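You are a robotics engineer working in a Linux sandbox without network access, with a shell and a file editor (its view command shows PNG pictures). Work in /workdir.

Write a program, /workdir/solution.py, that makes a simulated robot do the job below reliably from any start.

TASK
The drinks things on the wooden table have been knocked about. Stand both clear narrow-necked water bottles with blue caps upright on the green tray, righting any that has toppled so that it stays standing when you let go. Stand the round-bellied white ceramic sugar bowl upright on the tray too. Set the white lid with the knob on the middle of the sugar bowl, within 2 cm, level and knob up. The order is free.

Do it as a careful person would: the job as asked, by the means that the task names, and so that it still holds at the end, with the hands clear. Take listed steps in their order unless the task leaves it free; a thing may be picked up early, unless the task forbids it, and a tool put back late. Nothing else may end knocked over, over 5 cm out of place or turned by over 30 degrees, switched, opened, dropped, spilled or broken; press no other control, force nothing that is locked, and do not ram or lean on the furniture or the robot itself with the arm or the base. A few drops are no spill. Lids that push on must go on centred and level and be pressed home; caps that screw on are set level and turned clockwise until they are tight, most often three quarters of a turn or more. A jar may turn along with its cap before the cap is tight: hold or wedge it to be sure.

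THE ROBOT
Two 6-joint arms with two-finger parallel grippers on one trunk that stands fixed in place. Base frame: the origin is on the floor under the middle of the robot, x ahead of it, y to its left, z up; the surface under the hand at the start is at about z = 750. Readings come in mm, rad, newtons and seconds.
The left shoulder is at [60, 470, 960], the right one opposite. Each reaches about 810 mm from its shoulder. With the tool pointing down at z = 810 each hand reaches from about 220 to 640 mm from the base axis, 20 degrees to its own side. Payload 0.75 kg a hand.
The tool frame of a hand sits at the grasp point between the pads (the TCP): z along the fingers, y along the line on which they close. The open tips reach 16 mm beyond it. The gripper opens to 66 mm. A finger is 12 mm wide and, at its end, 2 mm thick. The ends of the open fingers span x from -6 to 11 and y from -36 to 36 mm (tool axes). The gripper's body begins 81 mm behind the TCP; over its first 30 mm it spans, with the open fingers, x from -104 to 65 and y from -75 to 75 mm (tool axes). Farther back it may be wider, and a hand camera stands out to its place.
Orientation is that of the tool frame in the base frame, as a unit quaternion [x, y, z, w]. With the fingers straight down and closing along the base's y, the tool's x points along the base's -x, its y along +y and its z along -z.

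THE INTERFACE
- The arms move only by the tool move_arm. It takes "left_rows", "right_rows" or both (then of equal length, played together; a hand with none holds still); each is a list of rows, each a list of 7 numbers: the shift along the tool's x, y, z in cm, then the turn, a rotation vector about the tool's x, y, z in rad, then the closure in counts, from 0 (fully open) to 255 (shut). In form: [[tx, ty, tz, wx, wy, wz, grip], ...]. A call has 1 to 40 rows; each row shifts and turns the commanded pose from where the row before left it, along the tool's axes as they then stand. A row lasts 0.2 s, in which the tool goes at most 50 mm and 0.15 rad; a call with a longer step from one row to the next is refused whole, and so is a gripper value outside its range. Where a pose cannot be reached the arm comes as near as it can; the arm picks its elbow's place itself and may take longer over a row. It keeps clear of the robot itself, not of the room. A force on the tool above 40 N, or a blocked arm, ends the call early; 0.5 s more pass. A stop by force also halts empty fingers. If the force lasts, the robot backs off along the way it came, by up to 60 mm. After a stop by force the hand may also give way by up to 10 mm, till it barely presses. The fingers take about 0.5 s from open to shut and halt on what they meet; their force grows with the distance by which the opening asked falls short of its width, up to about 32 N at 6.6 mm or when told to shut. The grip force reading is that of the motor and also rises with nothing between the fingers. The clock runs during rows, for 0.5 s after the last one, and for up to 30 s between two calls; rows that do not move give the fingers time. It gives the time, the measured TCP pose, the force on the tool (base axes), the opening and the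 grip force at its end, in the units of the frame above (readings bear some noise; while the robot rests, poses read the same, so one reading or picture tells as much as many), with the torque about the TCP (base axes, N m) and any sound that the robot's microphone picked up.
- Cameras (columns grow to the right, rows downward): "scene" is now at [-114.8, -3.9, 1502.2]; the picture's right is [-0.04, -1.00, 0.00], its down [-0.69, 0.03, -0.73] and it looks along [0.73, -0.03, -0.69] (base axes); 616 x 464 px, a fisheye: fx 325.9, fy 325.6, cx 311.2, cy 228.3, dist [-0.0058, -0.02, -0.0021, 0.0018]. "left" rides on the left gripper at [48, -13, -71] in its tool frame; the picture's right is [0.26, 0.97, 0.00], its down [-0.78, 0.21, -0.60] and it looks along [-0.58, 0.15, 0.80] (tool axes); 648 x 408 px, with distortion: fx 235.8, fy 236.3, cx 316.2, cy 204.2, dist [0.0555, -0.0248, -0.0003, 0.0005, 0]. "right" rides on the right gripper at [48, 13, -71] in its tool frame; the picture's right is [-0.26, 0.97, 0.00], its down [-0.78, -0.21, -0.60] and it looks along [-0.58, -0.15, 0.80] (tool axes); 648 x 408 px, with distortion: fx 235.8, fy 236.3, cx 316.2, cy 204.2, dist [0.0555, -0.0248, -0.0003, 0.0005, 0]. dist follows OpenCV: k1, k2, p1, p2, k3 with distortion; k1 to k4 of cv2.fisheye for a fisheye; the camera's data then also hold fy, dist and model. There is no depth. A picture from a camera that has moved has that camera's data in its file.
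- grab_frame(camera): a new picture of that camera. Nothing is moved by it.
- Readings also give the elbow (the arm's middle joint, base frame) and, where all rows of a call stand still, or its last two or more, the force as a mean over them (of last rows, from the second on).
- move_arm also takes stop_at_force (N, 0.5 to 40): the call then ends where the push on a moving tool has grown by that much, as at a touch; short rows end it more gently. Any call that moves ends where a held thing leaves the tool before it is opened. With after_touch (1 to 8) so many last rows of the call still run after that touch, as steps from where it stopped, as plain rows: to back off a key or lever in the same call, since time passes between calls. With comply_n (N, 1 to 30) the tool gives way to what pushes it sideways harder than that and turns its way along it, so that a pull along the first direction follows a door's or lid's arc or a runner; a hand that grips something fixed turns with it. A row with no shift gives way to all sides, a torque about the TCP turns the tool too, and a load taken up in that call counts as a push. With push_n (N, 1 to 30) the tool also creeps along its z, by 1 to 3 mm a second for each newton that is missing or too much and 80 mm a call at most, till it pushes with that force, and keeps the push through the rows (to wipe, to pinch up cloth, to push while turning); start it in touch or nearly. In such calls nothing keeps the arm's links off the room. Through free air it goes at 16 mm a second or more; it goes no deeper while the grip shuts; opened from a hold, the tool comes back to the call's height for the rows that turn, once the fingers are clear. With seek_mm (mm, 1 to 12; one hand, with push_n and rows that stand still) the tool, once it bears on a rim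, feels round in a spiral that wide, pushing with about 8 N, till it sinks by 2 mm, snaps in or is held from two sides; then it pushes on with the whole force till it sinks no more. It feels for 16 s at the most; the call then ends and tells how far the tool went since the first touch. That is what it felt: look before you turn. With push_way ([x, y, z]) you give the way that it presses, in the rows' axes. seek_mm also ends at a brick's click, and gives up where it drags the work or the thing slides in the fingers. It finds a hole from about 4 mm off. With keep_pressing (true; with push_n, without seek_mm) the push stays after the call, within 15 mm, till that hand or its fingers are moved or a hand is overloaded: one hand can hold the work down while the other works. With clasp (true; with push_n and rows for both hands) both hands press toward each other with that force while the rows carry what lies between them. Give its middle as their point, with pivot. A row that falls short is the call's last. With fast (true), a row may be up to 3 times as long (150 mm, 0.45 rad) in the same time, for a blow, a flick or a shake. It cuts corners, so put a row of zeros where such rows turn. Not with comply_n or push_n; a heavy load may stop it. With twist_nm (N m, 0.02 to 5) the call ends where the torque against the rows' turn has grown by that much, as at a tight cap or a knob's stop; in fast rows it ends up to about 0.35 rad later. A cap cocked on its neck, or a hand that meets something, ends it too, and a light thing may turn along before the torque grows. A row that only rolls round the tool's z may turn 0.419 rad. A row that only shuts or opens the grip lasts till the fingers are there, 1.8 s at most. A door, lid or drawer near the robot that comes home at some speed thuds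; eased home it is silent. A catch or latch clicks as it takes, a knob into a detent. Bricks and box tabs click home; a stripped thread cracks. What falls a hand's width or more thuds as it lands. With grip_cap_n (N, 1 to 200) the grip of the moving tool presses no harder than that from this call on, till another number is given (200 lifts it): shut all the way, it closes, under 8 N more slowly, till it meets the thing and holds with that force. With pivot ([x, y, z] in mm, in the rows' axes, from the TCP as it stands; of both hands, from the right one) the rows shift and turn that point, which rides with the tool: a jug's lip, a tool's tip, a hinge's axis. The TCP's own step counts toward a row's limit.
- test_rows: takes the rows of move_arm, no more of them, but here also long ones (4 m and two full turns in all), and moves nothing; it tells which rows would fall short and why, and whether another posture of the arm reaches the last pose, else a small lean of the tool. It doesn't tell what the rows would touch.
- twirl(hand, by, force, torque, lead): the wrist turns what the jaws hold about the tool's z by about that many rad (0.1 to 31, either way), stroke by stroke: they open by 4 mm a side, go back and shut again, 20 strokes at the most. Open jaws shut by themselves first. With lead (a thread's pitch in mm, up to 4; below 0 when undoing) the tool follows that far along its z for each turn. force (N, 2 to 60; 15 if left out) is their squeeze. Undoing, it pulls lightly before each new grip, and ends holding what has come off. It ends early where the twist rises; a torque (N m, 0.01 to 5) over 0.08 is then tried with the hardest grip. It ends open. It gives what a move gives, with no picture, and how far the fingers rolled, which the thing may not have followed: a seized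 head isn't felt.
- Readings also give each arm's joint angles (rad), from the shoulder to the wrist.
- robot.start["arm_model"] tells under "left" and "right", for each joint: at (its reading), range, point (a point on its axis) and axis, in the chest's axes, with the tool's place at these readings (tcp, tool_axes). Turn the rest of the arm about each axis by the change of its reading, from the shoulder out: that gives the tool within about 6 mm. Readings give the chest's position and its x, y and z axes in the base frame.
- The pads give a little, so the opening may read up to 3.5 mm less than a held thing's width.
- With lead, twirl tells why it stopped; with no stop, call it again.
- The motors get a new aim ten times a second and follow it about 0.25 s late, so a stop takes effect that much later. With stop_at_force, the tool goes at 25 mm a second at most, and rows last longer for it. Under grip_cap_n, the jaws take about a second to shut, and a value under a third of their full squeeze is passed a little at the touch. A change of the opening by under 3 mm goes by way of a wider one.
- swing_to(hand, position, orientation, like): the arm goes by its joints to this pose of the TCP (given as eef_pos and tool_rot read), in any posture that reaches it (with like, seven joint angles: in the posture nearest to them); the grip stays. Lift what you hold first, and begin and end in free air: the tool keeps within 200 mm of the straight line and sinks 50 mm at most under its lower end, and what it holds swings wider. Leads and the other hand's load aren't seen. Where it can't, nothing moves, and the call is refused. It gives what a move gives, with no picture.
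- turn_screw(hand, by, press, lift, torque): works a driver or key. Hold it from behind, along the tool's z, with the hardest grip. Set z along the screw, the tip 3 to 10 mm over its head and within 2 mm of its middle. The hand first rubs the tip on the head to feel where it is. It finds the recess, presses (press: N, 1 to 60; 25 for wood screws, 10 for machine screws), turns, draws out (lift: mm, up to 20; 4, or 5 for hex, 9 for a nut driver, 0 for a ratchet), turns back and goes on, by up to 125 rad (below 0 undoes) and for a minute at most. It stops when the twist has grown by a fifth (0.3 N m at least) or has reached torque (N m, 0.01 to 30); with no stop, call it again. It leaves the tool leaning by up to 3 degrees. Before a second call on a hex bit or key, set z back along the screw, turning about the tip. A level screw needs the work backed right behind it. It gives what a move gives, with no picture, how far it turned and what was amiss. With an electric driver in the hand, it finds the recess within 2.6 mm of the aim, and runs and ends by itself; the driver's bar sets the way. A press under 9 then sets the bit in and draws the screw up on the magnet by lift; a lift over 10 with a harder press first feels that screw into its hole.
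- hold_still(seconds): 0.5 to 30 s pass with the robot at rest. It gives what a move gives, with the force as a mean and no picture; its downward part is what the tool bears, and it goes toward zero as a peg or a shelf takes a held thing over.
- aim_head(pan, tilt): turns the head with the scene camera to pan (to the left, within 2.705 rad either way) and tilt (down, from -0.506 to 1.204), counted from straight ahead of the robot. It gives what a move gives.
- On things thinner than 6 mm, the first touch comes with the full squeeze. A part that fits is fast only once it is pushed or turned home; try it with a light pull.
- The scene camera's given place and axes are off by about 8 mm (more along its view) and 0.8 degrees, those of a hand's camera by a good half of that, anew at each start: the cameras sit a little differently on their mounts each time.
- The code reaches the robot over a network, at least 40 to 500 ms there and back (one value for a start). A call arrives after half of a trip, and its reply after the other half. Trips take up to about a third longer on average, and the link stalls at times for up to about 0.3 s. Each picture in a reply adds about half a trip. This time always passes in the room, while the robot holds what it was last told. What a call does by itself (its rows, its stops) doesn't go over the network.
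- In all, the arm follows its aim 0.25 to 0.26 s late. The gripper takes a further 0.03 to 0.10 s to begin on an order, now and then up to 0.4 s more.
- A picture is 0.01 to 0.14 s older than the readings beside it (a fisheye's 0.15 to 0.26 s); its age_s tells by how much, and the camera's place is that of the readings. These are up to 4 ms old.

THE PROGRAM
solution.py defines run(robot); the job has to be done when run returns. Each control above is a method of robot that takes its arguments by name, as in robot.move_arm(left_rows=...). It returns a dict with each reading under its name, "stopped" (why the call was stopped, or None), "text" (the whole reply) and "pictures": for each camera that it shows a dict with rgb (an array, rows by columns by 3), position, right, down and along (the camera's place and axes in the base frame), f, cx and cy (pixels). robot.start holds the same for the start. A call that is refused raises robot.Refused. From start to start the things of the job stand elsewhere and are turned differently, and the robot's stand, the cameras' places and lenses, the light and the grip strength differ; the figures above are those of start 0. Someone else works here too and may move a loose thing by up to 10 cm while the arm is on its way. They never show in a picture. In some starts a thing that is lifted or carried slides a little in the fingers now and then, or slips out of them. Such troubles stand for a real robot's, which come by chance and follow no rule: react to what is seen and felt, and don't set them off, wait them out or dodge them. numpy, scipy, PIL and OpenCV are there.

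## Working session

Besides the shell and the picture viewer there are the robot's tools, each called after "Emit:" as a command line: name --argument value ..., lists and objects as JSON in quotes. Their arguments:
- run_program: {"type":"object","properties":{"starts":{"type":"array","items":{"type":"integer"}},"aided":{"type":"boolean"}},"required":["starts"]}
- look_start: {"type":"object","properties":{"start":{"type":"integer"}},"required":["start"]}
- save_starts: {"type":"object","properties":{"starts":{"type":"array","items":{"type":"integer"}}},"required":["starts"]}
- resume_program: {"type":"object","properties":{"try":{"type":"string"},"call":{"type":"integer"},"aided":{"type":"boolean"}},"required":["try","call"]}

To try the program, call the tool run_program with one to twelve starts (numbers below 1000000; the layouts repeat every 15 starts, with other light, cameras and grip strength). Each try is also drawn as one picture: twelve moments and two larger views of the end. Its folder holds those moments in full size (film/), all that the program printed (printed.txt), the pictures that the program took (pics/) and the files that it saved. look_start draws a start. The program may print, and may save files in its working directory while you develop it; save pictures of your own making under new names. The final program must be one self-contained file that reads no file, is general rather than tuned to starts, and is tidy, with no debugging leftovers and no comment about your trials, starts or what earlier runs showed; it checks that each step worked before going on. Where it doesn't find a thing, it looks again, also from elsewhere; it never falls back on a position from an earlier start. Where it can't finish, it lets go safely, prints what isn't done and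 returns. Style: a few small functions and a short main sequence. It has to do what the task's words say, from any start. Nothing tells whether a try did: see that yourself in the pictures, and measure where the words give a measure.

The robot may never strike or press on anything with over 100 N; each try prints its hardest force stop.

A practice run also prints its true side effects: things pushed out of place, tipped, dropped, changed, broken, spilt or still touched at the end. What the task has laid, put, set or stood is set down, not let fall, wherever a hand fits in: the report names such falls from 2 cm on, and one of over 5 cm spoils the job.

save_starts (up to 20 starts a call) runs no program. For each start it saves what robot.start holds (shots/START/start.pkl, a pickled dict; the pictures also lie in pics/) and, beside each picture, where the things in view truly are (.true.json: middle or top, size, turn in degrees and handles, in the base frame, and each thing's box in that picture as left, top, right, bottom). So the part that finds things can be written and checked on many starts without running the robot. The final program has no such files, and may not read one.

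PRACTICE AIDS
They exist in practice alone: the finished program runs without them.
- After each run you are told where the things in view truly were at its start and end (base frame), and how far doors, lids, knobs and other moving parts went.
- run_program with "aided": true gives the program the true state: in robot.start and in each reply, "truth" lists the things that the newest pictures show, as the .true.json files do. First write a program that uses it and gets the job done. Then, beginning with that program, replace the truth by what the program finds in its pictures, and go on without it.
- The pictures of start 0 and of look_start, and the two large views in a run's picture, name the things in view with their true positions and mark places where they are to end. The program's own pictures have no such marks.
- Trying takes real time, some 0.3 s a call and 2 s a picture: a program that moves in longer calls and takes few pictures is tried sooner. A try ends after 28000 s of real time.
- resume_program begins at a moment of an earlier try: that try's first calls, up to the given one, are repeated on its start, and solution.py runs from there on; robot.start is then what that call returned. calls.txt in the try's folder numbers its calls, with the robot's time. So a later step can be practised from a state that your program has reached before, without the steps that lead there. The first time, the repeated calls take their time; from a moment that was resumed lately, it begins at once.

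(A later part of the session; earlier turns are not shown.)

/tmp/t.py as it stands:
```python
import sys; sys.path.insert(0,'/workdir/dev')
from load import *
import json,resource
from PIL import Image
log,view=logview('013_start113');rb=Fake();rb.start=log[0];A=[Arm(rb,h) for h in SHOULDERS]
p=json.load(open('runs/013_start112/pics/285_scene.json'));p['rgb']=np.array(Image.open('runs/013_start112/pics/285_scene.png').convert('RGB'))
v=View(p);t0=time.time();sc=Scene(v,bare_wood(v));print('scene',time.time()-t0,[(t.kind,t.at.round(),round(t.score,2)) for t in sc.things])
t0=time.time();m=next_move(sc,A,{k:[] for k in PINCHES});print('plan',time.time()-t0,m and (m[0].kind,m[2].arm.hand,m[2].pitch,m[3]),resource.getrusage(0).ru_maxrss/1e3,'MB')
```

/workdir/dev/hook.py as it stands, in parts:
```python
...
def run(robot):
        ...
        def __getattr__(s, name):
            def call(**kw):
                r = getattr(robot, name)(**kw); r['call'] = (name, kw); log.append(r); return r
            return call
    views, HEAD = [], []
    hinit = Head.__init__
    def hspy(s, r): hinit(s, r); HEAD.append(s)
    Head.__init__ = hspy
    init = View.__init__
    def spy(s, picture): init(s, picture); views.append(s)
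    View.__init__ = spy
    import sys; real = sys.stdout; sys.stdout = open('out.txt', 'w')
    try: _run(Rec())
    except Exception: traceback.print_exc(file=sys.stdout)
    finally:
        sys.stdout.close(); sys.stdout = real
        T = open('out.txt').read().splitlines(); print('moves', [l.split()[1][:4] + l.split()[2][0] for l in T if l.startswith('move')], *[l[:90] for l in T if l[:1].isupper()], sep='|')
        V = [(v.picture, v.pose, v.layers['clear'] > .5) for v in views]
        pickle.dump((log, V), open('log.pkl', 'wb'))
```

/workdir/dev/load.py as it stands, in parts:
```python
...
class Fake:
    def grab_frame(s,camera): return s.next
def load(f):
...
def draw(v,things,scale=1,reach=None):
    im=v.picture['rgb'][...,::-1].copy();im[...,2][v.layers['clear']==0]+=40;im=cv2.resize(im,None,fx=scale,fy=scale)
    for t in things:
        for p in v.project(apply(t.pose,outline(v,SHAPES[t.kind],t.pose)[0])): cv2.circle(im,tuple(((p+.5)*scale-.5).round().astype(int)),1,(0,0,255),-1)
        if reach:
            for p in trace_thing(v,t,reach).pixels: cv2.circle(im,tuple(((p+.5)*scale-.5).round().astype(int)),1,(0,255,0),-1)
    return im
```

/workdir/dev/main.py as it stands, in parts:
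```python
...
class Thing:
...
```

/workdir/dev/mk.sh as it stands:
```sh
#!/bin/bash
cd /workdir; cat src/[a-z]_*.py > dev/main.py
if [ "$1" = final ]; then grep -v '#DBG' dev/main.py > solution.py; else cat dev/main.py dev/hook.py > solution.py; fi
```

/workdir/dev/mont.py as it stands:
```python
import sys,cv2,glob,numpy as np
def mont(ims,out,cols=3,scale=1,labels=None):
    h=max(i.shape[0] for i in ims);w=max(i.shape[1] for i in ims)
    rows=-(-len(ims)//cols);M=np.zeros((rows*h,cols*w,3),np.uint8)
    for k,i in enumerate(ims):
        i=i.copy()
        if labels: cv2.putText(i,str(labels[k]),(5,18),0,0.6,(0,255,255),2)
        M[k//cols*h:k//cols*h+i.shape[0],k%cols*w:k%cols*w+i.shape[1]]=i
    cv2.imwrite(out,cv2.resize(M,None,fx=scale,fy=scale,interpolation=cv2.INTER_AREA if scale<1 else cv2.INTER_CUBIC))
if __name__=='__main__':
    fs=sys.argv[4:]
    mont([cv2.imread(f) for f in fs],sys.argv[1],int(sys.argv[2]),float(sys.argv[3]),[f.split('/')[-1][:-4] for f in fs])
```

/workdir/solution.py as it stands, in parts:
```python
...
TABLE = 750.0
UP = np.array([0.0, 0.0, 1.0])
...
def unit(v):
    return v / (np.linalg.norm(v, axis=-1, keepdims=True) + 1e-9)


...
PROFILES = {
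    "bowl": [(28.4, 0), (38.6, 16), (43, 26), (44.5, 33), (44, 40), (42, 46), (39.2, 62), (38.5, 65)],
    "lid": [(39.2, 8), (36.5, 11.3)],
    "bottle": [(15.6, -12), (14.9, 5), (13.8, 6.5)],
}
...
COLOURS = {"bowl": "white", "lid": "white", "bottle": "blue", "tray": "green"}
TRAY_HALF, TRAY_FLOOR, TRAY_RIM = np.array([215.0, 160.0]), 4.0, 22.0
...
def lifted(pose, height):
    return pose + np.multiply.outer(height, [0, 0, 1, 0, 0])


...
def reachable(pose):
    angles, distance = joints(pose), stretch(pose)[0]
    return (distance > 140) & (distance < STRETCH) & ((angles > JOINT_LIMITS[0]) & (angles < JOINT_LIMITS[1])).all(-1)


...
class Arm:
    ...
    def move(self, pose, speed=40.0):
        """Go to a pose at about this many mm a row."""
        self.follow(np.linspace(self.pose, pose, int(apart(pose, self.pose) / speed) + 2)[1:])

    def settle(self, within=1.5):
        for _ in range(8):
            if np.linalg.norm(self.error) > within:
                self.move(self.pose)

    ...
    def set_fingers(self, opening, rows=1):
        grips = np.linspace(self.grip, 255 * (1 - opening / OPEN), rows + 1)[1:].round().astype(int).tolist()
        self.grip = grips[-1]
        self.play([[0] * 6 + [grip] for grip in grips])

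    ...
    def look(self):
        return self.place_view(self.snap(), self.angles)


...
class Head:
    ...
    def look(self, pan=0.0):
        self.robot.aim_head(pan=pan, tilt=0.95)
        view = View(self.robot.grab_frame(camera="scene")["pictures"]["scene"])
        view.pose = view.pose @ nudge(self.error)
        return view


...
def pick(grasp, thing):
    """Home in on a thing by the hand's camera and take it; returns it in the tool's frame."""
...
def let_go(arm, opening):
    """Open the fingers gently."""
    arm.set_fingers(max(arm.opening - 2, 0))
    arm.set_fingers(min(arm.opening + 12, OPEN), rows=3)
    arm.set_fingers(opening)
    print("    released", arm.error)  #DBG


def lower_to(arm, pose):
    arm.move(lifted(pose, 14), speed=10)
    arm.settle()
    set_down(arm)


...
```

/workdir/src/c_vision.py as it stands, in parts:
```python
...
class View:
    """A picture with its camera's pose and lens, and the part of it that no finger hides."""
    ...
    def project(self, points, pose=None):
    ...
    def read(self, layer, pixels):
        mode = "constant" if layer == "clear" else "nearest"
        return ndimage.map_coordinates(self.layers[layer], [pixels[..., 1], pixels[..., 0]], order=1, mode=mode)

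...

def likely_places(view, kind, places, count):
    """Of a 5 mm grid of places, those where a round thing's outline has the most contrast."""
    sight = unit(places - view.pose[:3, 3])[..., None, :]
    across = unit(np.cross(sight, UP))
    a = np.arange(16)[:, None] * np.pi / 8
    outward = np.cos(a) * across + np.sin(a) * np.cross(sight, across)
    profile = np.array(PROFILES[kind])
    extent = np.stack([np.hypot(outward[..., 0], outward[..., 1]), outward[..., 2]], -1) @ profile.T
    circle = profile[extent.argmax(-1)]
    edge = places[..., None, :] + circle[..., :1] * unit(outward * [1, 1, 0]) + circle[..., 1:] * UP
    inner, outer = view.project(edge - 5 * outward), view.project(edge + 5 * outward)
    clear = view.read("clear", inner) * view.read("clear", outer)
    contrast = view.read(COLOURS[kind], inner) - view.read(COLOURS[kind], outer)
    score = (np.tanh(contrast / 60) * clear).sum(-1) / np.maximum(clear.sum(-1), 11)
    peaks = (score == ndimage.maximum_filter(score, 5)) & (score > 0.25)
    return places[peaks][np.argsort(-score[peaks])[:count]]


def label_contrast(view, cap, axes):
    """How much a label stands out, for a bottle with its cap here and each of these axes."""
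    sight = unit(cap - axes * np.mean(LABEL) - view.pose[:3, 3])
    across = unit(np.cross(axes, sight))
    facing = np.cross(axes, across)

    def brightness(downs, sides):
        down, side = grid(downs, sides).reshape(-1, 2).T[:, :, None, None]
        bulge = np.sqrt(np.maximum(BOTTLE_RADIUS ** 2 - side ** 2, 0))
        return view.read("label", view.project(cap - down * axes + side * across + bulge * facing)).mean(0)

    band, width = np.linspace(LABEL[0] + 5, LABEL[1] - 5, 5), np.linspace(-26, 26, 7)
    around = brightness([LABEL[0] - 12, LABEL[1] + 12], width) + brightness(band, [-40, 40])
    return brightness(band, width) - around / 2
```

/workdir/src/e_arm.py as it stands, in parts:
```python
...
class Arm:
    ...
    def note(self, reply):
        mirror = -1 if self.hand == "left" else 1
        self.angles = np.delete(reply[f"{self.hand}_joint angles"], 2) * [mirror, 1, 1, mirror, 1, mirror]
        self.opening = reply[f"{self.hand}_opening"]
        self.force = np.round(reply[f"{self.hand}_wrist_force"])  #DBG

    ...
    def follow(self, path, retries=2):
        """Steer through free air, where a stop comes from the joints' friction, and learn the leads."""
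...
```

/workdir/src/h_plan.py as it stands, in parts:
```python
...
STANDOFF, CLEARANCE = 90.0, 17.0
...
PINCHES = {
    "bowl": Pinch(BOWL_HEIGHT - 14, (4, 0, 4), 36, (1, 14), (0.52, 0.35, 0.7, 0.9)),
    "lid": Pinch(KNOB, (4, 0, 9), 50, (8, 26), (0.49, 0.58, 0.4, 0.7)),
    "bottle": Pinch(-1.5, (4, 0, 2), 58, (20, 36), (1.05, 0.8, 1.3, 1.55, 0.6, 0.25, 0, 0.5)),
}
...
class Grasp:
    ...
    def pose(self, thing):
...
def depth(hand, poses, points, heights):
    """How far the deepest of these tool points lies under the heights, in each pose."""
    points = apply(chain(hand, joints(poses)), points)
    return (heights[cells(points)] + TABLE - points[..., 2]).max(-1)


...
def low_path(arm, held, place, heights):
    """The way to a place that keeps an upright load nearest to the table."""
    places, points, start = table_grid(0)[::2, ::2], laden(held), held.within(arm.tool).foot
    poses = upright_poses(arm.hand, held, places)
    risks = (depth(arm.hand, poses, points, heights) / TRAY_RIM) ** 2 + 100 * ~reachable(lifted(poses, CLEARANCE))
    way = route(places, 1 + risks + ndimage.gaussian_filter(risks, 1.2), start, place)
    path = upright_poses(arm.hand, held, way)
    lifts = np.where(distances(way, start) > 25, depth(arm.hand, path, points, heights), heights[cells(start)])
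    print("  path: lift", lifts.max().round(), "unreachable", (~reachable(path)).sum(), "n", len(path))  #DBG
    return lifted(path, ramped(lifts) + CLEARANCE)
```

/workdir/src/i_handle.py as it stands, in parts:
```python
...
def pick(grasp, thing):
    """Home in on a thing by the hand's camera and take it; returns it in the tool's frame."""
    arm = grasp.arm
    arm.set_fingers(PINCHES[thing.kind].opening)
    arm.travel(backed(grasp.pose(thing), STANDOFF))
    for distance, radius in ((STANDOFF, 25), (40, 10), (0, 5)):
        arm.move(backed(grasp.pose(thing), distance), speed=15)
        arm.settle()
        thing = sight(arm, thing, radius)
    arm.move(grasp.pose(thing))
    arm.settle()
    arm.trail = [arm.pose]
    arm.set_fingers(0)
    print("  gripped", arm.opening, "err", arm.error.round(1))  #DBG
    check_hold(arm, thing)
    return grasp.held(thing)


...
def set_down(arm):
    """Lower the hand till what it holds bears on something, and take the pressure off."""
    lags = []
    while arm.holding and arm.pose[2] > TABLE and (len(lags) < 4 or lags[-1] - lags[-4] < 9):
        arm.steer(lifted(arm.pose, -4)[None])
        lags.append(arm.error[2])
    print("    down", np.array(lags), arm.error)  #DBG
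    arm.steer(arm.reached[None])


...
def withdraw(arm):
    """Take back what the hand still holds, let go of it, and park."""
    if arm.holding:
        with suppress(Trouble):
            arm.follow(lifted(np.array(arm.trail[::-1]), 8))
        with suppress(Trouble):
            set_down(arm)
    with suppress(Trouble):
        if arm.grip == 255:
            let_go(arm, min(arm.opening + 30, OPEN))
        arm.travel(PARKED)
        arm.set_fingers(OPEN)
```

```bash
cd /workdir; python3 - <<'EOF'
import sys; sys.path.insert(0,'dev'); from sub import *
cut('c_vision.py','def likely_places','def label_contrast','''def outline_contrast(view, kind, places):
    """How much the outline of a round thing would stand out at each of these places."""
    sight = unit(places - view.pose[:3, 3])[..., None, :]
    across = unit(np.cross(sight, UP))
    a = np.arange(16)[:, None] * np.pi / 8
    outward = np.cos(a) * across + np.sin(a) * np.cross(sight, across)
    profile = np.array(PROFILES[kind])
    extent = np.stack([np.hypot(outward[..., 0], outward[..., 1]), outward[..., 2]], -1) @ profile.T
    circle = profile[extent.argmax(-1)]
    edge = places[..., None, :] + circle[..., :1] * unit(outward * [1, 1, 0]) + circle[..., 1:] * UP
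    inner, outer = view.project(edge - 5 * outward), view.project(edge + 5 * outward)
    clear = view.read("clear", inner) * view.read("clear", outer)
    contrast = view.read(COLOURS[kind], inner) - view.read(COLOURS[kind], outer)
    return (np.tanh(contrast / 60) * clear).sum(-1) / np.maximum(clear.sum(-1), 11)


def likely_places(view, kind, places, count):
    """Of a 5 mm grid of places, those where a round thing stands out most."""
    score = np.array([outline_contrast(view, kind, row) for row in places])
    peaks = (score == ndimage.maximum_filter(score, 5)) & (score > 0.25)
    return places[peaks][np.argsort(-score[peaks])[:count]]


''')
sub('h_plan.py','''    risks = (depth(arm.hand, poses, points, heights) / TRAY_RIM) ** 2 + 100 * ~reachable(lifted(poses, CLEARANCE))
''','''    depths = np.array([depth(arm.hand, row, points, heights) for row in poses])
    risks = (depths / TRAY_RIM) ** 2 + 100 * ~reachable(lifted(poses, CLEARANCE))
''')
s=open('dev/hook.py').read()
s=s.replace("views.append(s)","views.append(s); slim(6)")
s=s.replace("    init = View.__init__\n","""    init = View.__init__
    def slim(keep):
        for i, v in enumerate(views[:max(len(views) - keep, 0)]):
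            if isinstance(v, View) and (len(views) > 20 or not keep): views[i] = (v.picture, v.pose, v.layers['clear'] > .5)
""").replace("V = [(v.picture, v.pose, v.layers['clear'] > .5) for v in views]","slim(0); V = views").replace("open('out.txt', 'w')","open('out.txt', 'w', buffering=1)")
open('dev/hook.py','w').write(s)
EOF
dev/mk.sh; python3 /tmp/t.py; cat >> solution.py <<'EOF'

def undone(scene, failed):
    return TODO and [[scene.bowl, max(scene.bottles, key=lambda b: b.upright), scene.lid][TODO.pop(0)]]
TODO = [0, 1, 2]
def move_thing(head, scene, thing, heights, grasp, place):
    arm = grasp.arm
    held = pick(grasp, thing)
    base = arm.pose
    for slid in {'bowl': (0, 4, 8, 12, 16, 20), 'bottle': (0, 4, 8, 12, 15), 'lid': (0, 3, 6)}[thing.kind]:
        if slid:
            arm.set_fingers(arm.opening + 7); arm.move(lifted(base, slid)); arm.settle(); arm.set_fingers(0)
        print('slid', thing.kind, slid, arm.opening)
        if not arm.holding: break
        for k in (0, 1):
            arm.move(lifted(base, slid + 15) + [0.03 * k, 0, 0, 0, 0], speed=10); arm.settle(3)
            r = arm.robot.grab_frame(camera='scene'); r['probe'] = (arm.hand, arm.tool, held.pose, head.error); r['slid'] = (thing.kind, slid, arm.opening); arm.look()
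        lower_to(arm, lifted(base, slid))
    let_go(arm, PINCHES[thing.kind].opening)
EOF
```

```text
base 80.664
china 3 MB 0.98
bottles 2 MB 1.39
plan 83 MB 0.4
plan 27 MB 0.11
  path: lift 22.0 unreachable 0 n 47
path 15 MB 0.35
```

Emit:
run_program --starts '[12,14]' --aided true

```text
start 12: the program ran to its end; ended at 596 s after 234 calls; force stops 2, the hardest at 40 N; side effects: none; picture: runs/014_start12/film.png
truly, at the start (base frame, mm): water bottle middle [347.0, -49.0, 781.0], turned 3.0 degrees; canteen tray top [660.0, 206.0, 754.0], turned -105.0 degrees; water bottle middle [305.0, -133.0, 856.0], turned -105.0 degrees; sugar bowl middle [274.0, 417.0, 782.0], turned 68.0 degrees; sugar bowl lid middle [351.0, 98.0, 768.0], turned -90.0 degrees; lid middle [305.0, -133.0, 960.0], turned -105.0 degrees; lid middle [352.0, -153.0, 781.0], turned 3.0 degrees; cup lid middle [478.0, -190.0, 765.0], turned -68.0 degrees; cup lid middle [478.0, -190.0, 759.0], turned 75.0 degrees; paper cup middle [270.0, 540.0, 805.0], turned -110.0 degrees; cup lid middle [481.0, -252.0, 782.0], turned -161.0 degrees; cup lid middle [609.0, -133.0, 765.0], turned -143.0 degrees; cup lid middle [609.0, -133.0, 759.0], turned 141.0 degrees; cup lid middle [567.0, -216.0, 771.0], turned -166.0 degrees; cup lid middle [478.0, -285.0, 759.0], turned 123.0 degrees; near box clip middle [624.0, 602.0, 911.0], turned to -0.0 degrees (shut 0.0, open 100.0)
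truly, at the end (base frame, mm): water bottle middle [348.0, -49.0, 782.0], turned 4.0 degrees; canteen tray top [660.0, 206.0, 754.0], turned -105.0 degrees; water bottle middle [308.0, -137.0, 856.0], turned -105.0 degrees; sugar bowl middle [275.0, 414.0, 782.0], turned 74.0 degrees; sugar bowl lid middle [351.0, 98.0, 768.0], turned -90.0 degrees; paper cup middle [270.0, 540.0, 805.0], turned -110.0 degrees; small basket lid middle [500.0, 746.0, 1036.0], turned -88.0 degrees; small lidded basket middle [500.0, 746.0, 992.0], turned -88.0 degrees; medium basket lid middle [500.0, 738.0, 948.0], turned -94.0 degrees; lid middle [308.0, -137.0, 960.0], turned -105.0 degrees; cup lid middle [478.0, -485.0, 765.0], turned -110.0 degrees; cup lid middle [478.0, -485.0, 759.0], turned -83.0 degrees; near box clip middle [624.0, 602.0, 911.0], turned to -0.0 degrees (shut 0.0, open 100.0); paper cup middle [250.0, 700.0, 805.0], turned -90.0 degrees; medium lidded basket middle [500.0, 738.0, 898.0], turned -94.0 degrees; cup lid middle [507.0, -578.0, 782.0], turned -75.0 degrees
truly, parts that move: near box clip turns from 0 (shut) to 100 (open) degrees: -0 at the start, -0 to -0 on the way, -0 at the end
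moves|[]|Trying again: the left arm stopped short: stopped in row 2 (left hand): the force on the t

start 14: the program ran to its end; ended at 317 s after 181 calls; force stops 1, the hardest at 40 N; side effects: none; picture: runs/014_start14/film.png
truly, at the start (base frame, mm): water bottle middle [340.0, -100.0, 782.0], turned 1.0 degrees; canteen tray top [691.0, 201.0, 754.0], turned -1.0 degrees; water bottle middle [298.0, -360.0, 856.0], turned -89.0 degrees; sugar bowl middle [303.0, 251.0, 782.0], turned 119.0 degrees; sugar bowl lid middle [351.0, 48.0, 768.0], turned -90.0 degrees; lid middle [343.0, -203.0, 782.0], turned 1.0 degrees; lid middle [298.0, -360.0, 960.0], turned -89.0 degrees; cup lid middle [478.0, -240.0, 765.0], turned -68.0 degrees; cup lid middle [478.0, -240.0, 759.0], turned 75.0 degrees; cup lid middle [481.0, -302.0, 782.0], turned -161.0 degrees; paper cup middle [270.0, 490.0, 805.0], turned -110.0 degrees; cup lid middle [567.0, -266.0, 771.0], turned -166.0 degrees; cup lid middle [609.0, -183.0, 765.0], turned -143.0 degrees; cup lid middle [478.0, -335.0, 759.0], turned 123.0 degrees; cup lid middle [609.0, -183.0, 759.0], turned 141.0 degrees; cup lid middle [582.0, -324.0, 799.0], turned -157.0 degrees
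truly, at the end (base frame, mm): water bottle middle [340.0, -100.0, 782.0], turned 1.0 degrees; canteen tray top [691.0, 201.0, 754.0], turned -1.0 degrees; water bottle middle [311.0, -355.0, 856.0], turned -82.0 degrees; sugar bowl middle [307.0, 249.0, 782.0], turned 114.0 degrees; sugar bowl lid middle [351.0, 48.0, 768.0], turned -90.0 degrees; lid middle [311.0, -355.0, 960.0], turned -82.0 degrees; small basket lid middle [500.0, 696.0, 1036.0], turned -88.0 degrees; paper cup middle [270.0, 490.0, 805.0], turned -110.0 degrees; small lidded basket middle [500.0, 696.0, 992.0], turned -88.0 degrees; medium basket lid middle [500.0, 688.0, 948.0], turned -94.0 degrees; paper cup middle [250.0, 650.0, 805.0], turned -90.0 degrees; medium lidded basket middle [500.0, 688.0, 898.0], turned -94.0 degrees; cup lid middle [478.0, -535.0, 765.0], turned -110.0 degrees; near box clip middle [624.0, 552.0, 911.0], turned to -0.0 degrees (shut 0.0, open 100.0); cup lid middle [478.0, -535.0, 759.0], turned -83.0 degrees; large basket lid middle [500.0, 680.0, 849.0], turned -87.0 degrees
truly, parts that move: near box clip turns from 0 (shut) to 100 (open) degrees: -0 at the start, -0 to -0 on the way, -0 at the end
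moves|[]|Trying again: the left arm stopped short: stopped in row 2 (left hand): the force on the t
```

```bash
cd /workdir; for r in 014_start12 014_start14; do echo $r; grep "^slid\|down\|^Try\|STOP\|gripped" runs/$r/out.txt | cut -c1-150; done; python3 - <<'EOF'
import pickle,numpy as np
for run in ('014_start12','014_start14'):
    log,V=pickle.load(open(f'/workdir/runs/{run}/log.pkl','rb'))
    for i,r in enumerate(log):
        if r.get('stopped'):
            print(run,i,[(q['left_eef_pos'][2],q['left_wrist_force'],q['left_opening']) for q in log[i-6:i+1] if 'left_eef_pos' in q])
EOF
```

```text
014_start12
  gripped 4.9 err [-1.3 -0.1 -0.4]
slid bowl 0 4.9
Trying again: the left arm stopped short: stopped in row 2 (left hand): the force on the tool passed its limit at 40 N (the readings are from after th
  gripped 28.8 err [-0.2  1.7  1. ]
slid bottle 0 28.8
    down [-0.7 -0.9 -0.4  3.8  7.8 11.4] [ 0.2  2.  11.4]
slid bottle 4 28.2
    down [-3.9 -3.5 -2.2  1.8  6. ] [-0.1  0.8  6. ]
slid bottle 8 28.4
    down [ 1.6  1.6  1.2  2.4  5.5  9.9 13.2] [-0.6  3.5 13.2]
slid bottle 12 0.0
014_start14
  gripped 3.9 err [ 0.6 -0.8 -0.4]
slid bowl 0 3.9
Trying again: the left arm stopped short: stopped in row 2 (left hand): the force on the tool passed its limit at 40 N (the readings are from after th
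    down [ 0.2  0.   0.7  0.6  3.   5.5 10.2] [-0.1  5.4 10.2]
  gripped 29.8 err [ 0.3  0.4 -1.4]
slid bottle 0 29.8
    down [-0.2 -0.4 -0.2  0.5  4.8  8.4 11.7] [-0.4  5.9 11.7]
slid bottle 4 30.3
    down [-0.4 -0.5 -0.5  1.4  4.8  8.8] [-0.1  3.5  8.8]
slid bottle 8 31.0
    down [ 0.7 -0.2 -0.1  1.   4.5  8.4 12.2] [ 0.8  4.7 12.2]
slid bottle 12 0.0
014_start12 85 [(811.6, [3.0, -1.5, 8.5], 4.9), (808.7, [1.9, -1.3, 11.8], 4.9), (807.6, [-5.0, 2.9, 25.8], 5.2), (805.5, [-3.6, 0.6, 29.6], 5.1), (804.1, [-4.5, -4.5, 34.2], 5.1), (801.5, [-9.1, -2.5, 37.3], 5.4), (800.9, [0.6, -0.4, -2.5], 5.7)]
014_start12 89 [(804.1, [-4.5, -4.5, 34.2], 5.1), (801.5, [-9.1, -2.5, 37.3], 5.4), (800.9, [0.6, -0.4, -2.5], 5.7), (818.1, [1.0, -1.3, 12.5], 4.8), (814.4, [-12.1, 1.4, 21.8], 5.5), (811.9, [-12.4, 0.1, 32.4], 5.5), (812.2, [-1.9, 0.2, 5.0], 5.8)]
014_start14 73 [(808.7, [-1.4, 1.1, 15.7], 3.9), (808.2, [-5.0, 2.8, 23.6], 4.6), (805.6, [-4.6, 5.5, 22.8], 4.2), (803.1, [-1.3, 4.4, 24.6], 4.4), (801.8, [-4.5, 5.6, 32.3], 4.5), (800.6, [-7.4, 8.7, 36.0], 5.3), (800.8, [1.2, -0.4, 1.2], 5.6)]
```

```bash
cd /workdir; cat > dev/t_down.py <<'EOF'
import pickle,glob,sys,numpy as np
for f in sorted(sum((glob.glob(f'/workdir/runs/{a}*/log.pkl') for a in sys.argv[1:]),[])):
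    log,V=pickle.load(open(f,'rb'))
    for i,r in enumerate(log):
        if not i or r['call'][0]!='move_arm': continue
        k,rows=list(r['call'][1].items())[0];h=k[:-5]
        if len(rows)==1 and 0<rows[0][6]<255 and log[i-1].get('call',[0])[0]=='move_arm' and list(log[i-1]['call'][1].values())[0][-1][6]==255 and log[i-1][h+'_opening']>1:
            S=log[i-9:i-1];S=[q for q in S if h+'_eef_pos' in q];p=np.array(S[-1][h+'_eef_pos']);R=np.hypot(p[0]-60,abs(p[1]-(470 if h=='left' else -470)))
            print(f[18:-8],h[0],'%3d %4.1f'%(R,S[-1][h+'_opening']),' '.join('%3.0f/%-3.0f'%(q[h+'_eef_pos'][2]-p[2],q[h+'_wrist_force'][2]) for q in S))
EOF
python3 dev/t_down.py 013 | sort -k4,4n -k3,3n | cut -c6-
```

```text
104 l 574  3.9  18/3    14/3     8/3     6/3     2/3     0/6     0/9     0/13 
113 l 595  4.1  19/-1   11/3     5/3     2/4     0/6     0/9     0/10 
103 l 496  4.3  19/2    15/3    11/4     7/4     3/4     0/6     0/10    0/15 
106 l 496  4.5  13/2    14/1    12/2     7/2     3/3     1/6     1/9     0/14 
102 l 606  4.7  12/-4   12/3     9/4     5/2     1/4     0/7     0/10    0/13 
111 l 562  4.8  14/4    11/4     7/4     2/4     0/8     0/11    0/12 
115 l 349  5.9  29/5    26/3    25/7    26/9    17/1     0/21    0/37 
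102 l 581 18.3  19/-1   11/3     8/7     4/6     1/5     1/8     0/12    0/14 
103 l 474 18.4   9/5    10/-1   12/-8    7/3     3/6     1/6     0/11    0/15 
106 l 476 18.4  13/-6   12/-6    7/4     5/5     1/5     1/7    -0/13    0/16 
104 l 553 18.4  11/5    12/-0    9/2     4/6     1/6     0/10   -0/13    0/16 
111 l 543 18.5  12/-6   12/-6   10/4     7/6     3/5     0/9     0/12    0/15 
113 l 574 18.6   9/-4   10/-9    9/4     4/6     1/6     0/8    -0/11    0/15 
104 r 607 28.4  16/2    13/3     9/2     6/2     0/2     0/6     0/6     0/8  
104 r 608 28.8  15/3    11/3     7/2     4/4     1/3    -0/4    -0/7     0/8  
106 r 636 28.8  16/-12  16/3    11/4     4/3     1/2     0/4     0/6     0/6  
115 l 695 28.9   8/-4   10/-12   8/3     4/1     0/3    -0/4    -0/5     0/7  
102 r 673 29.0  16/2    11/2     9/3     4/2     0/3     0/5     0/6     0/7  
106 r 659 29.1  17/-7   16/-1   10/3     5/0     2/2     0/4     0/4     0/6  
113 l 705 29.1  10/-3   14/-2   10/1     5/2     1/1    -0/3    -0/3     0/5  
111 r 661 29.3  15/-8   15/-5    8/-4    5/0     2/2     0/-7    0/5     0/7  
111 r 636 29.4  18/1    14/0     8/3     5/3     1/2     0/4     0/7     0/7  
102 l 685 29.4  14/-2   12/-1    9/4     6/1     2/3     0/6     0/9     0/10 
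102 l 597 29.5  11/-5   11/-6    9/-3    7/3     1/3     0/5     0/7     0/8  
102 r 661 29.5  14/-9    8/2     5/2     3/2     0/3    -0/6     0/6     0/9  
111 l 676 29.5  11/-6   13/-1   10/-1    5/3     3/3     0/3     0/4     0/7  
111 l 623 29.6  15/-3   11/4     6/3     4/4     0/4     0/4     0/7     0/8  
115 l 669 29.6  14/2     7/-0    4/-0    2/2     1/3     0/6     0/8  
115 r 501 29.7  18/3    11/4     7/4     4/4     0/5     0/8     0/9  
106 l 524 29.7  14/-4   14/-6    9/3     5/4     3/3     0/5     0/9     0/11 
103 l 607 29.7  18/-9   15/1    11/2     8/2     3/1     0/2     0/5     0/6  
115 r 684 29.7  15/-10  11/-5   10/-0    5/2     0/3     0/4     0/6     0/8  
106 l 612 29.9  16/-2    6/-0    8/-5    7/-0    0/2     0/4    -0/6     0/9  
113 r 675 29.9  12/-1   10/-1    6/-2    5/-1    0/3     0/1     0/6     0/8  
104 l 604 30.0  16/2    12/4     8/4     4/4     0/4     0/6     0/7     0/10 
113 r 687 30.0  14/-14  12/-10   7/-0    4/2     2/4     0/4     0/5     0/6  
103 r 664 30.1  17/-2   12/-0    8/2     4/3     1/2     0/2     0/5     0/7  
103 r 685 30.1  10/-10  11/-10   5/-2    3/-5    1/2     0/4     0/6     0/7  
103 l 530 30.2  16/-5   15/2    11/4     6/4     2/3     0/4     0/7     0/8  
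104 l 686 30.2  13/3    12/2     7/3     3/2     0/3     0/6     0/8     0/6  
113 l 684 30.7   5/-0   10/-9    6/-1    6/-0    0/3     0/6    -0/9     0/12 
```

```bash
cd /workdir; tail -22 solution.py | sed -n '/^def undone/,$p' > dev/exp_slide.py; python3 - <<'EOF'
import sys; sys.path.insert(0,'dev'); from sub import *
sub('e_arm.py','''        self.opening = reply[f"{self.hand}_opening"]
''','''        self.opening, self.push = reply[f"{self.hand}_opening"], reply[f"{self.hand}_wrist_force"][2]
''')
sub('i_handle.py','while arm.holding and arm.pose[2] > TABLE and (len(lags) < 4 or lags[-1] - lags[-4] < 9):','while arm.holding and arm.pose[2] > TABLE and arm.push < 17 and (len(lags) < 4 or lags[-1] - lags[-4] < 9):')
sub('i_handle.py','arm.trail = [arm.pose]','arm.trail = []')
sub('i_handle.py','arm.follow(lifted(np.array(arm.trail[::-1]), 8))','arm.follow(np.array([arm.pose, *arm.trail[::-1]]))')
EOF
dev/mk.sh; sed -i 's/TODO = \[0, 1, 2\]/TODO = [0, 2]/; s/return TODO and \[\[scene.bowl, max(scene.bottles, key=lambda b: b.upright), scene.lid\]\[TODO.pop(0)\]\]/return TODO and [[scene.bowl, max(scene.bottles, key=lambda b: b.upright), scene.lid][TODO.pop(0)]]\nScene.on_tray = lambda s, t: True/' dev/exp_slide.py; cat dev/exp_slide.py; (echo; cat dev/exp_slide.py) >> solution.py
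```

```text
def undone(scene, failed):
    return TODO and [[scene.bowl, max(scene.bottles, key=lambda b: b.upright), scene.lid][TODO.pop(0)]]
Scene.on_tray = lambda s, t: True
TODO = [0, 2]
def move_thing(head, scene, thing, heights, grasp, place):
    arm = grasp.arm
    held = pick(grasp, thing)
    base = arm.pose
    for slid in {'bowl': (0, 4, 8, 12, 16, 20), 'bottle': (0, 4, 8, 12, 15), 'lid': (0, 3, 6)}[thing.kind]:
        if slid:
            arm.set_fingers(arm.opening + 7); arm.move(lifted(base, slid)); arm.settle(); arm.set_fingers(0)
        print('slid', thing.kind, slid, arm.opening)
        if not arm.holding: break
        for k in (0, 1):
            arm.move(lifted(base, slid + 15) + [0.03 * k, 0, 0, 0, 0], speed=10); arm.settle(3)
            r = arm.robot.grab_frame(camera='scene'); r['probe'] = (arm.hand, arm.tool, held.pose, head.error); r['slid'] = (thing.kind, slid, arm.opening); arm.look()
        lower_to(arm, lifted(base, slid))
    let_go(arm, PINCHES[thing.kind].opening)
```

Emit:
run_program --starts '[12,13,7]' --aided true

```text
start 12: the program ran to its end; ended at 665 s after 296 calls; force stops 0; side effects: none; picture: runs/015_start12/film.png
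truly, at the start (base frame, mm): water bottle middle [347.0, -49.0, 781.0], turned 3.0 degrees; canteen tray top [660.0, 206.0, 754.0], turned -105.0 degrees; water bottle middle [305.0, -133.0, 856.0], turned -105.0 degrees; sugar bowl middle [274.0, 417.0, 782.0], turned 68.0 degrees; sugar bowl lid middle [351.0, 98.0, 768.0], turned -90.0 degrees; lid middle [305.0, -133.0, 960.0], turned -105.0 degrees; lid middle [352.0, -153.0, 781.0], turned 3.0 degrees; cup lid middle [478.0, -190.0, 765.0], turned -68.0 degrees; cup lid middle [478.0, -190.0, 759.0], turned 75.0 degrees; paper cup middle [270.0, 540.0, 805.0], turned -110.0 degrees; cup lid middle [481.0, -252.0, 782.0], turned -161.0 degrees; cup lid middle [609.0, -133.0, 765.0], turned -143.0 degrees; cup lid middle [609.0, -133.0, 759.0], turned 141.0 degrees; cup lid middle [567.0, -216.0, 771.0], turned -166.0 degrees; cup lid middle [478.0, -285.0, 759.0], turned 123.0 degrees; near box clip middle [624.0, 602.0, 911.0], turned to -0.0 degrees (shut 0.0, open 100.0)
truly, at the end (base frame, mm): water bottle middle [348.0, -56.0, 781.0], turned 5.0 degrees; canteen tray top [660.0, 206.0, 754.0], turned -105.0 degrees; water bottle middle [305.0, -133.0, 856.0], turned -105.0 degrees; sugar bowl middle [279.0, 415.0, 782.0], turned 86.0 degrees; sugar bowl lid middle [357.0, 89.0, 768.0], turned -98.0 degrees; paper cup middle [270.0, 540.0, 805.0], turned -110.0 degrees; small basket lid middle [500.0, 746.0, 1036.0], turned -88.0 degrees; lid middle [305.0, -133.0, 960.0], turned -105.0 degrees; small lidded basket middle [500.0, 746.0, 992.0], turned -88.0 degrees; medium basket lid middle [500.0, 738.0, 948.0], turned -94.0 degrees; cup lid middle [478.0, -485.0, 765.0], turned -110.0 degrees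; cup lid middle [478.0, -485.0, 759.0], turned -83.0 degrees; cup lid middle [507.0, -578.0, 782.0], turned -75.0 degrees; cup lid middle [560.0, -510.0, 801.0], turned -154.0 degrees; paper cup middle [250.0, 700.0, 805.0], turned -90.0 degrees; cup lid middle [478.0, -601.0, 759.0], turned -41.0 degrees
truly, parts that move: near box clip turns from 0 (shut) to 100 (open) degrees: -0 at the start, -0 to -0 on the way, -0 at the end
moves|[]

start 13: the program ran to its end; ended at 406 s after 224 calls; force stops 0; side effects: none; picture: runs/015_start13/film.png
truly, at the start (base frame, mm): water bottle middle [340.0, 0.0, 782.0], turned 1.0 degrees; canteen tray top [591.0, 245.0, 754.0], turned -89.0 degrees; water bottle middle [300.0, -200.0, 856.0], turned 179.0 degrees; sugar bowl middle [282.0, 337.0, 782.0], turned 120.0 degrees; sugar bowl lid middle [351.0, 148.0, 768.0], turned -90.0 degrees; lid middle [300.0, -200.0, 960.0], turned 179.0 degrees; lid middle [343.0, -103.0, 782.0], turned 1.0 degrees; cup lid middle [478.0, -140.0, 765.0], turned -68.0 degrees; cup lid middle [478.0, -140.0, 759.0], turned 75.0 degrees; cup lid middle [481.0, -202.0, 782.0], turned -161.0 degrees; paper cup middle [270.0, 590.0, 805.0], turned -110.0 degrees; cup lid middle [567.0, -166.0, 771.0], turned -166.0 degrees; cup lid middle [478.0, -235.0, 759.0], turned 123.0 degrees; cup lid middle [609.0, -83.0, 765.0], turned -143.0 degrees; near box clip middle [624.0, 652.0, 911.0], turned to -0.0 degrees (shut 0.0, open 100.0); cup lid middle [609.0, -83.0, 759.0], turned 141.0 degrees
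truly, at the end (base frame, mm): water bottle middle [342.0, -8.0, 781.0], turned 3.0 degrees; canteen tray top [591.0, 245.0, 754.0], turned -89.0 degrees; water bottle middle [300.0, -200.0, 856.0], turned 179.0 degrees; sugar bowl middle [307.0, 347.0, 782.0], turned 112.0 degrees; sugar bowl lid middle [371.0, 135.0, 768.0], turned -89.0 degrees; lid middle [300.0, -200.0, 960.0], turned 179.0 degrees; paper cup middle [270.0, 590.0, 805.0], turned -110.0 degrees; small basket lid middle [500.0, 796.0, 1036.0], turned -88.0 degrees; cup lid middle [478.0, -435.0, 765.0], turned -110.0 degrees; cup lid middle [507.0, -528.0, 782.0], turned -75.0 degrees; cup lid middle [478.0, -435.0, 759.0], turned -83.0 degrees; cup lid middle [478.0, -551.0, 759.0], turned -41.0 degrees; cup lid middle [560.0, -460.0, 801.0], turned -154.0 degrees; small lidded basket middle [500.0, 796.0, 992.0], turned -88.0 degrees; medium basket lid middle [500.0, 788.0, 948.0], turned -94.0 degrees; cup lid middle [558.0, -406.0, 783.0], turned 76.0 degrees
truly, parts that move: near box clip turns from 0 (shut) to 100 (open) degrees: -0 at the start, -0 to -0 on the way, -0 at the end
moves|[]

start 7: the program ran to its end; ended at 426 s after 269 calls; force stops 0; side effects: none; picture: runs/015_start7/film.png
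truly, at the start (base frame, mm): water bottle middle [390.0, -50.0, 782.0], turned 1.0 degrees; canteen tray top [674.0, 204.0, 754.0], turned 90.0 degrees; water bottle middle [270.0, -234.0, 856.0], turned 84.0 degrees; sugar bowl middle [320.0, 309.0, 782.0], turned 112.0 degrees; sugar bowl lid middle [401.0, 98.0, 768.0], turned -90.0 degrees; lid middle [270.0, -234.0, 960.0], turned 84.0 degrees; lid middle [393.0, -153.0, 782.0], turned 1.0 degrees; cup lid middle [528.0, -190.0, 765.0], turned -68.0 degrees; paper cup middle [320.0, 540.0, 805.0], turned -110.0 degrees; cup lid middle [528.0, -190.0, 759.0], turned 75.0 degrees; cup lid middle [531.0, -252.0, 782.0], turned -161.0 degrees; cup lid middle [528.0, -285.0, 759.0], turned 123.0 degrees; cup lid middle [617.0, -216.0, 771.0], turned -166.0 degrees; cup lid middle [659.0, -133.0, 765.0], turned -143.0 degrees; cup lid middle [659.0, -133.0, 759.0], turned 141.0 degrees; cup lid middle [632.0, -274.0, 799.0], turned -157.0 degrees
truly, at the end (base frame, mm): water bottle middle [393.0, -55.0, 781.0], turned 2.0 degrees; canteen tray top [674.0, 204.0, 754.0], turned 90.0 degrees; water bottle middle [270.0, -234.0, 856.0], turned 84.0 degrees; sugar bowl middle [339.0, 318.0, 782.0], turned 91.0 degrees; sugar bowl lid middle [412.0, 89.0, 768.0], turned -90.0 degrees; lid middle [270.0, -234.0, 960.0], turned 84.0 degrees; paper cup middle [320.0, 540.0, 805.0], turned -110.0 degrees; small basket lid middle [550.0, 746.0, 1036.0], turned -88.0 degrees; small lidded basket middle [550.0, 746.0, 992.0], turned -88.0 degrees; paper cup middle [300.0, 700.0, 805.0], turned -90.0 degrees; medium basket lid middle [550.0, 738.0, 948.0], turned -94.0 degrees; cup lid middle [528.0, -485.0, 765.0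], turned -110.0 degrees; cup lid middle [528.0, -485.0, 759.0], turned -83.0 degrees; cup lid middle [557.0, -578.0, 782.0], turned -75.0 degrees; medium lidded basket middle [550.0, 738.0, 898.0], turned -94.0 degrees; cup lid middle [528.0, -601.0, 759.0], turned -41.0 degrees
truly, parts that move: near box clip turns from 0 (shut) to 100 (open) degrees: -0 at the start, -0 to -0 on the way, -0 at the end
moves|[]
```

```bash
cd /workdir; cat > dev/t_slid.py <<'EOF'
from load import *
def cases(runs):
  for run in runs:
    log,V=pickle.load(open(f'/workdir/runs/{run}/log.pkl','rb'))
    for i,r in enumerate(log):
        if 'slid' in r:
            hand,tool,held,err=r['probe'];kind,slid,op=r['slid'];p=log[i+1]['pictures'][hand]
            pic,pose,clear=[v for v in V if v[0] is p][0];v=View(pic);v.pose=pose;v.layers['clear']=clear.astype(np.float32)
            th=Thing(kind,tool@held);name={'bowl':'sugar bowl','lid':'sugar bowl lid','bottle':'water bottle'}[kind]
            T=[t for t in r['truth']+log[i+1]['truth'] if t['name']==name];mid=th.at+th.axis*{'bowl':32.5,'lid':18,'bottle':-103}[kind]
            t=min(T,key=lambda t:np.linalg.norm(t['centre']-mid),default=None)
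            yield run,kind,slid,op,v,th,tool,t and (t['centre']-mid,t['tilt'])
RUNS=['014_start12','014_start14','015_start12','015_start13','015_start7']
if __name__=='__main__':
    ims=[]
    for n,(run,kind,slid,op,v,th,tool,t) in enumerate(cases(RUNS)):
        if n%2: print(run,kind,slid,op,t)
        if n%2 and (run,kind) in (('015_start13','bowl'),('014_start14','bottle'),('015_start13','lid')): ims.append(draw(v,[th])[:260,60:500])
    mont(ims,'v/a.png',4,.8)
EOF
python3 dev/t_slid.py
```

```text
014_start12 bowl 0 4.9 (array([9.5, 1.4, 1. ]), 1)
014_start12 bottle 0 29.0 (array([10.1, -7.4, -0.4]), 1)
014_start12 bottle 4 28.3 (array([ 9.9, -7.7, -1.5]), 1)
014_start12 bottle 8 28.4 (array([ 10.9, -10.1,  -6.6]), 1)
014_start14 bowl 0 3.9 (array([ 9.2, -3.8,  4.6]), 1)
014_start14 bottle 0 29.7 (array([ 4.2, -1.2,  1.4]), 2)
014_start14 bottle 4 30.3 (array([ 8.6,  3. , -2.4]), 1)
014_start14 bottle 8 31.0 (array([12.1,  5.6, -5.2]), 1)
015_start12 bowl 0 4.8 (array([11.5,  1.7,  1.8]), 0)
015_start12 bowl 4 4.7 (array([11.6,  0.2, -3.5]), 3)
015_start12 bowl 8 4.8 (array([11.7, -2. , -9.9]), 5)
015_start12 bowl 12 4.7 (array([ 15.4,  -3.7, -15.4]), 8)
015_start12 bowl 16 4.5 (array([ 17.3,  -7.9, -23.7]), 15)
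015_start12 bowl 20 4.6 (array([ 14.9,  -9.9, -28.7]), 16)
015_start12 lid 0 18.6 (array([12. ,  1.9,  3.5]), 1)
015_start12 lid 3 18.3 (array([14.9, -1.6,  0.4]), 1)
015_start12 lid 6 18.2 (array([17. , -4.8, -2.5]), 2)
015_start13 bowl 0 4.5 (array([ 9.2, -1.3,  2.8]), 1)
015_start13 bowl 4 4.8 (array([11.2, -0.9, -4.5]), 1)
015_start13 bowl 8 5.3 (array([11. , -0.3, -8.2]), 2)
015_start13 bowl 12 5.4 (array([ 15.9,   1.5, -15.7]), 9)
015_start13 bowl 16 4.9 (array([ 19.5,   2.9, -23.5]), 16)
015_start13 lid 0 17.9 (array([ 9.7, -0.5,  0.7]), 1)
015_start13 lid 3 18.3 (array([13.7, -4.9, -1.8]), 0)
015_start7 bowl 0 4.7 (array([ 8.4, -2.1,  3.5]), 1)
015_start7 bowl 4 4.7 (array([10.3, -0.4, -2.7]), 1)
015_start7 bowl 8 4.0 (array([12.5,  0.7, -8.7]), 3)
015_start7 bowl 12 4.3 (array([ 14.7,  -0.1, -12.6]), 6)
015_start7 bowl 16 4.4 (array([ 20.4,   2. , -23.5]), 14)
015_start7 bowl 20 4.9 (array([ 21.4,   4.9, -27.2]), 18)
015_start7 lid 0 18.1 (array([ 5.5, -0.3,  0.5]), 0)
015_start7 lid 3 18.2 (array([ 7.5, -2.8, -3. ]), 0)
015_start7 lid 6 18.0 (array([13.1, -5.9, -3.9]), 0)
```

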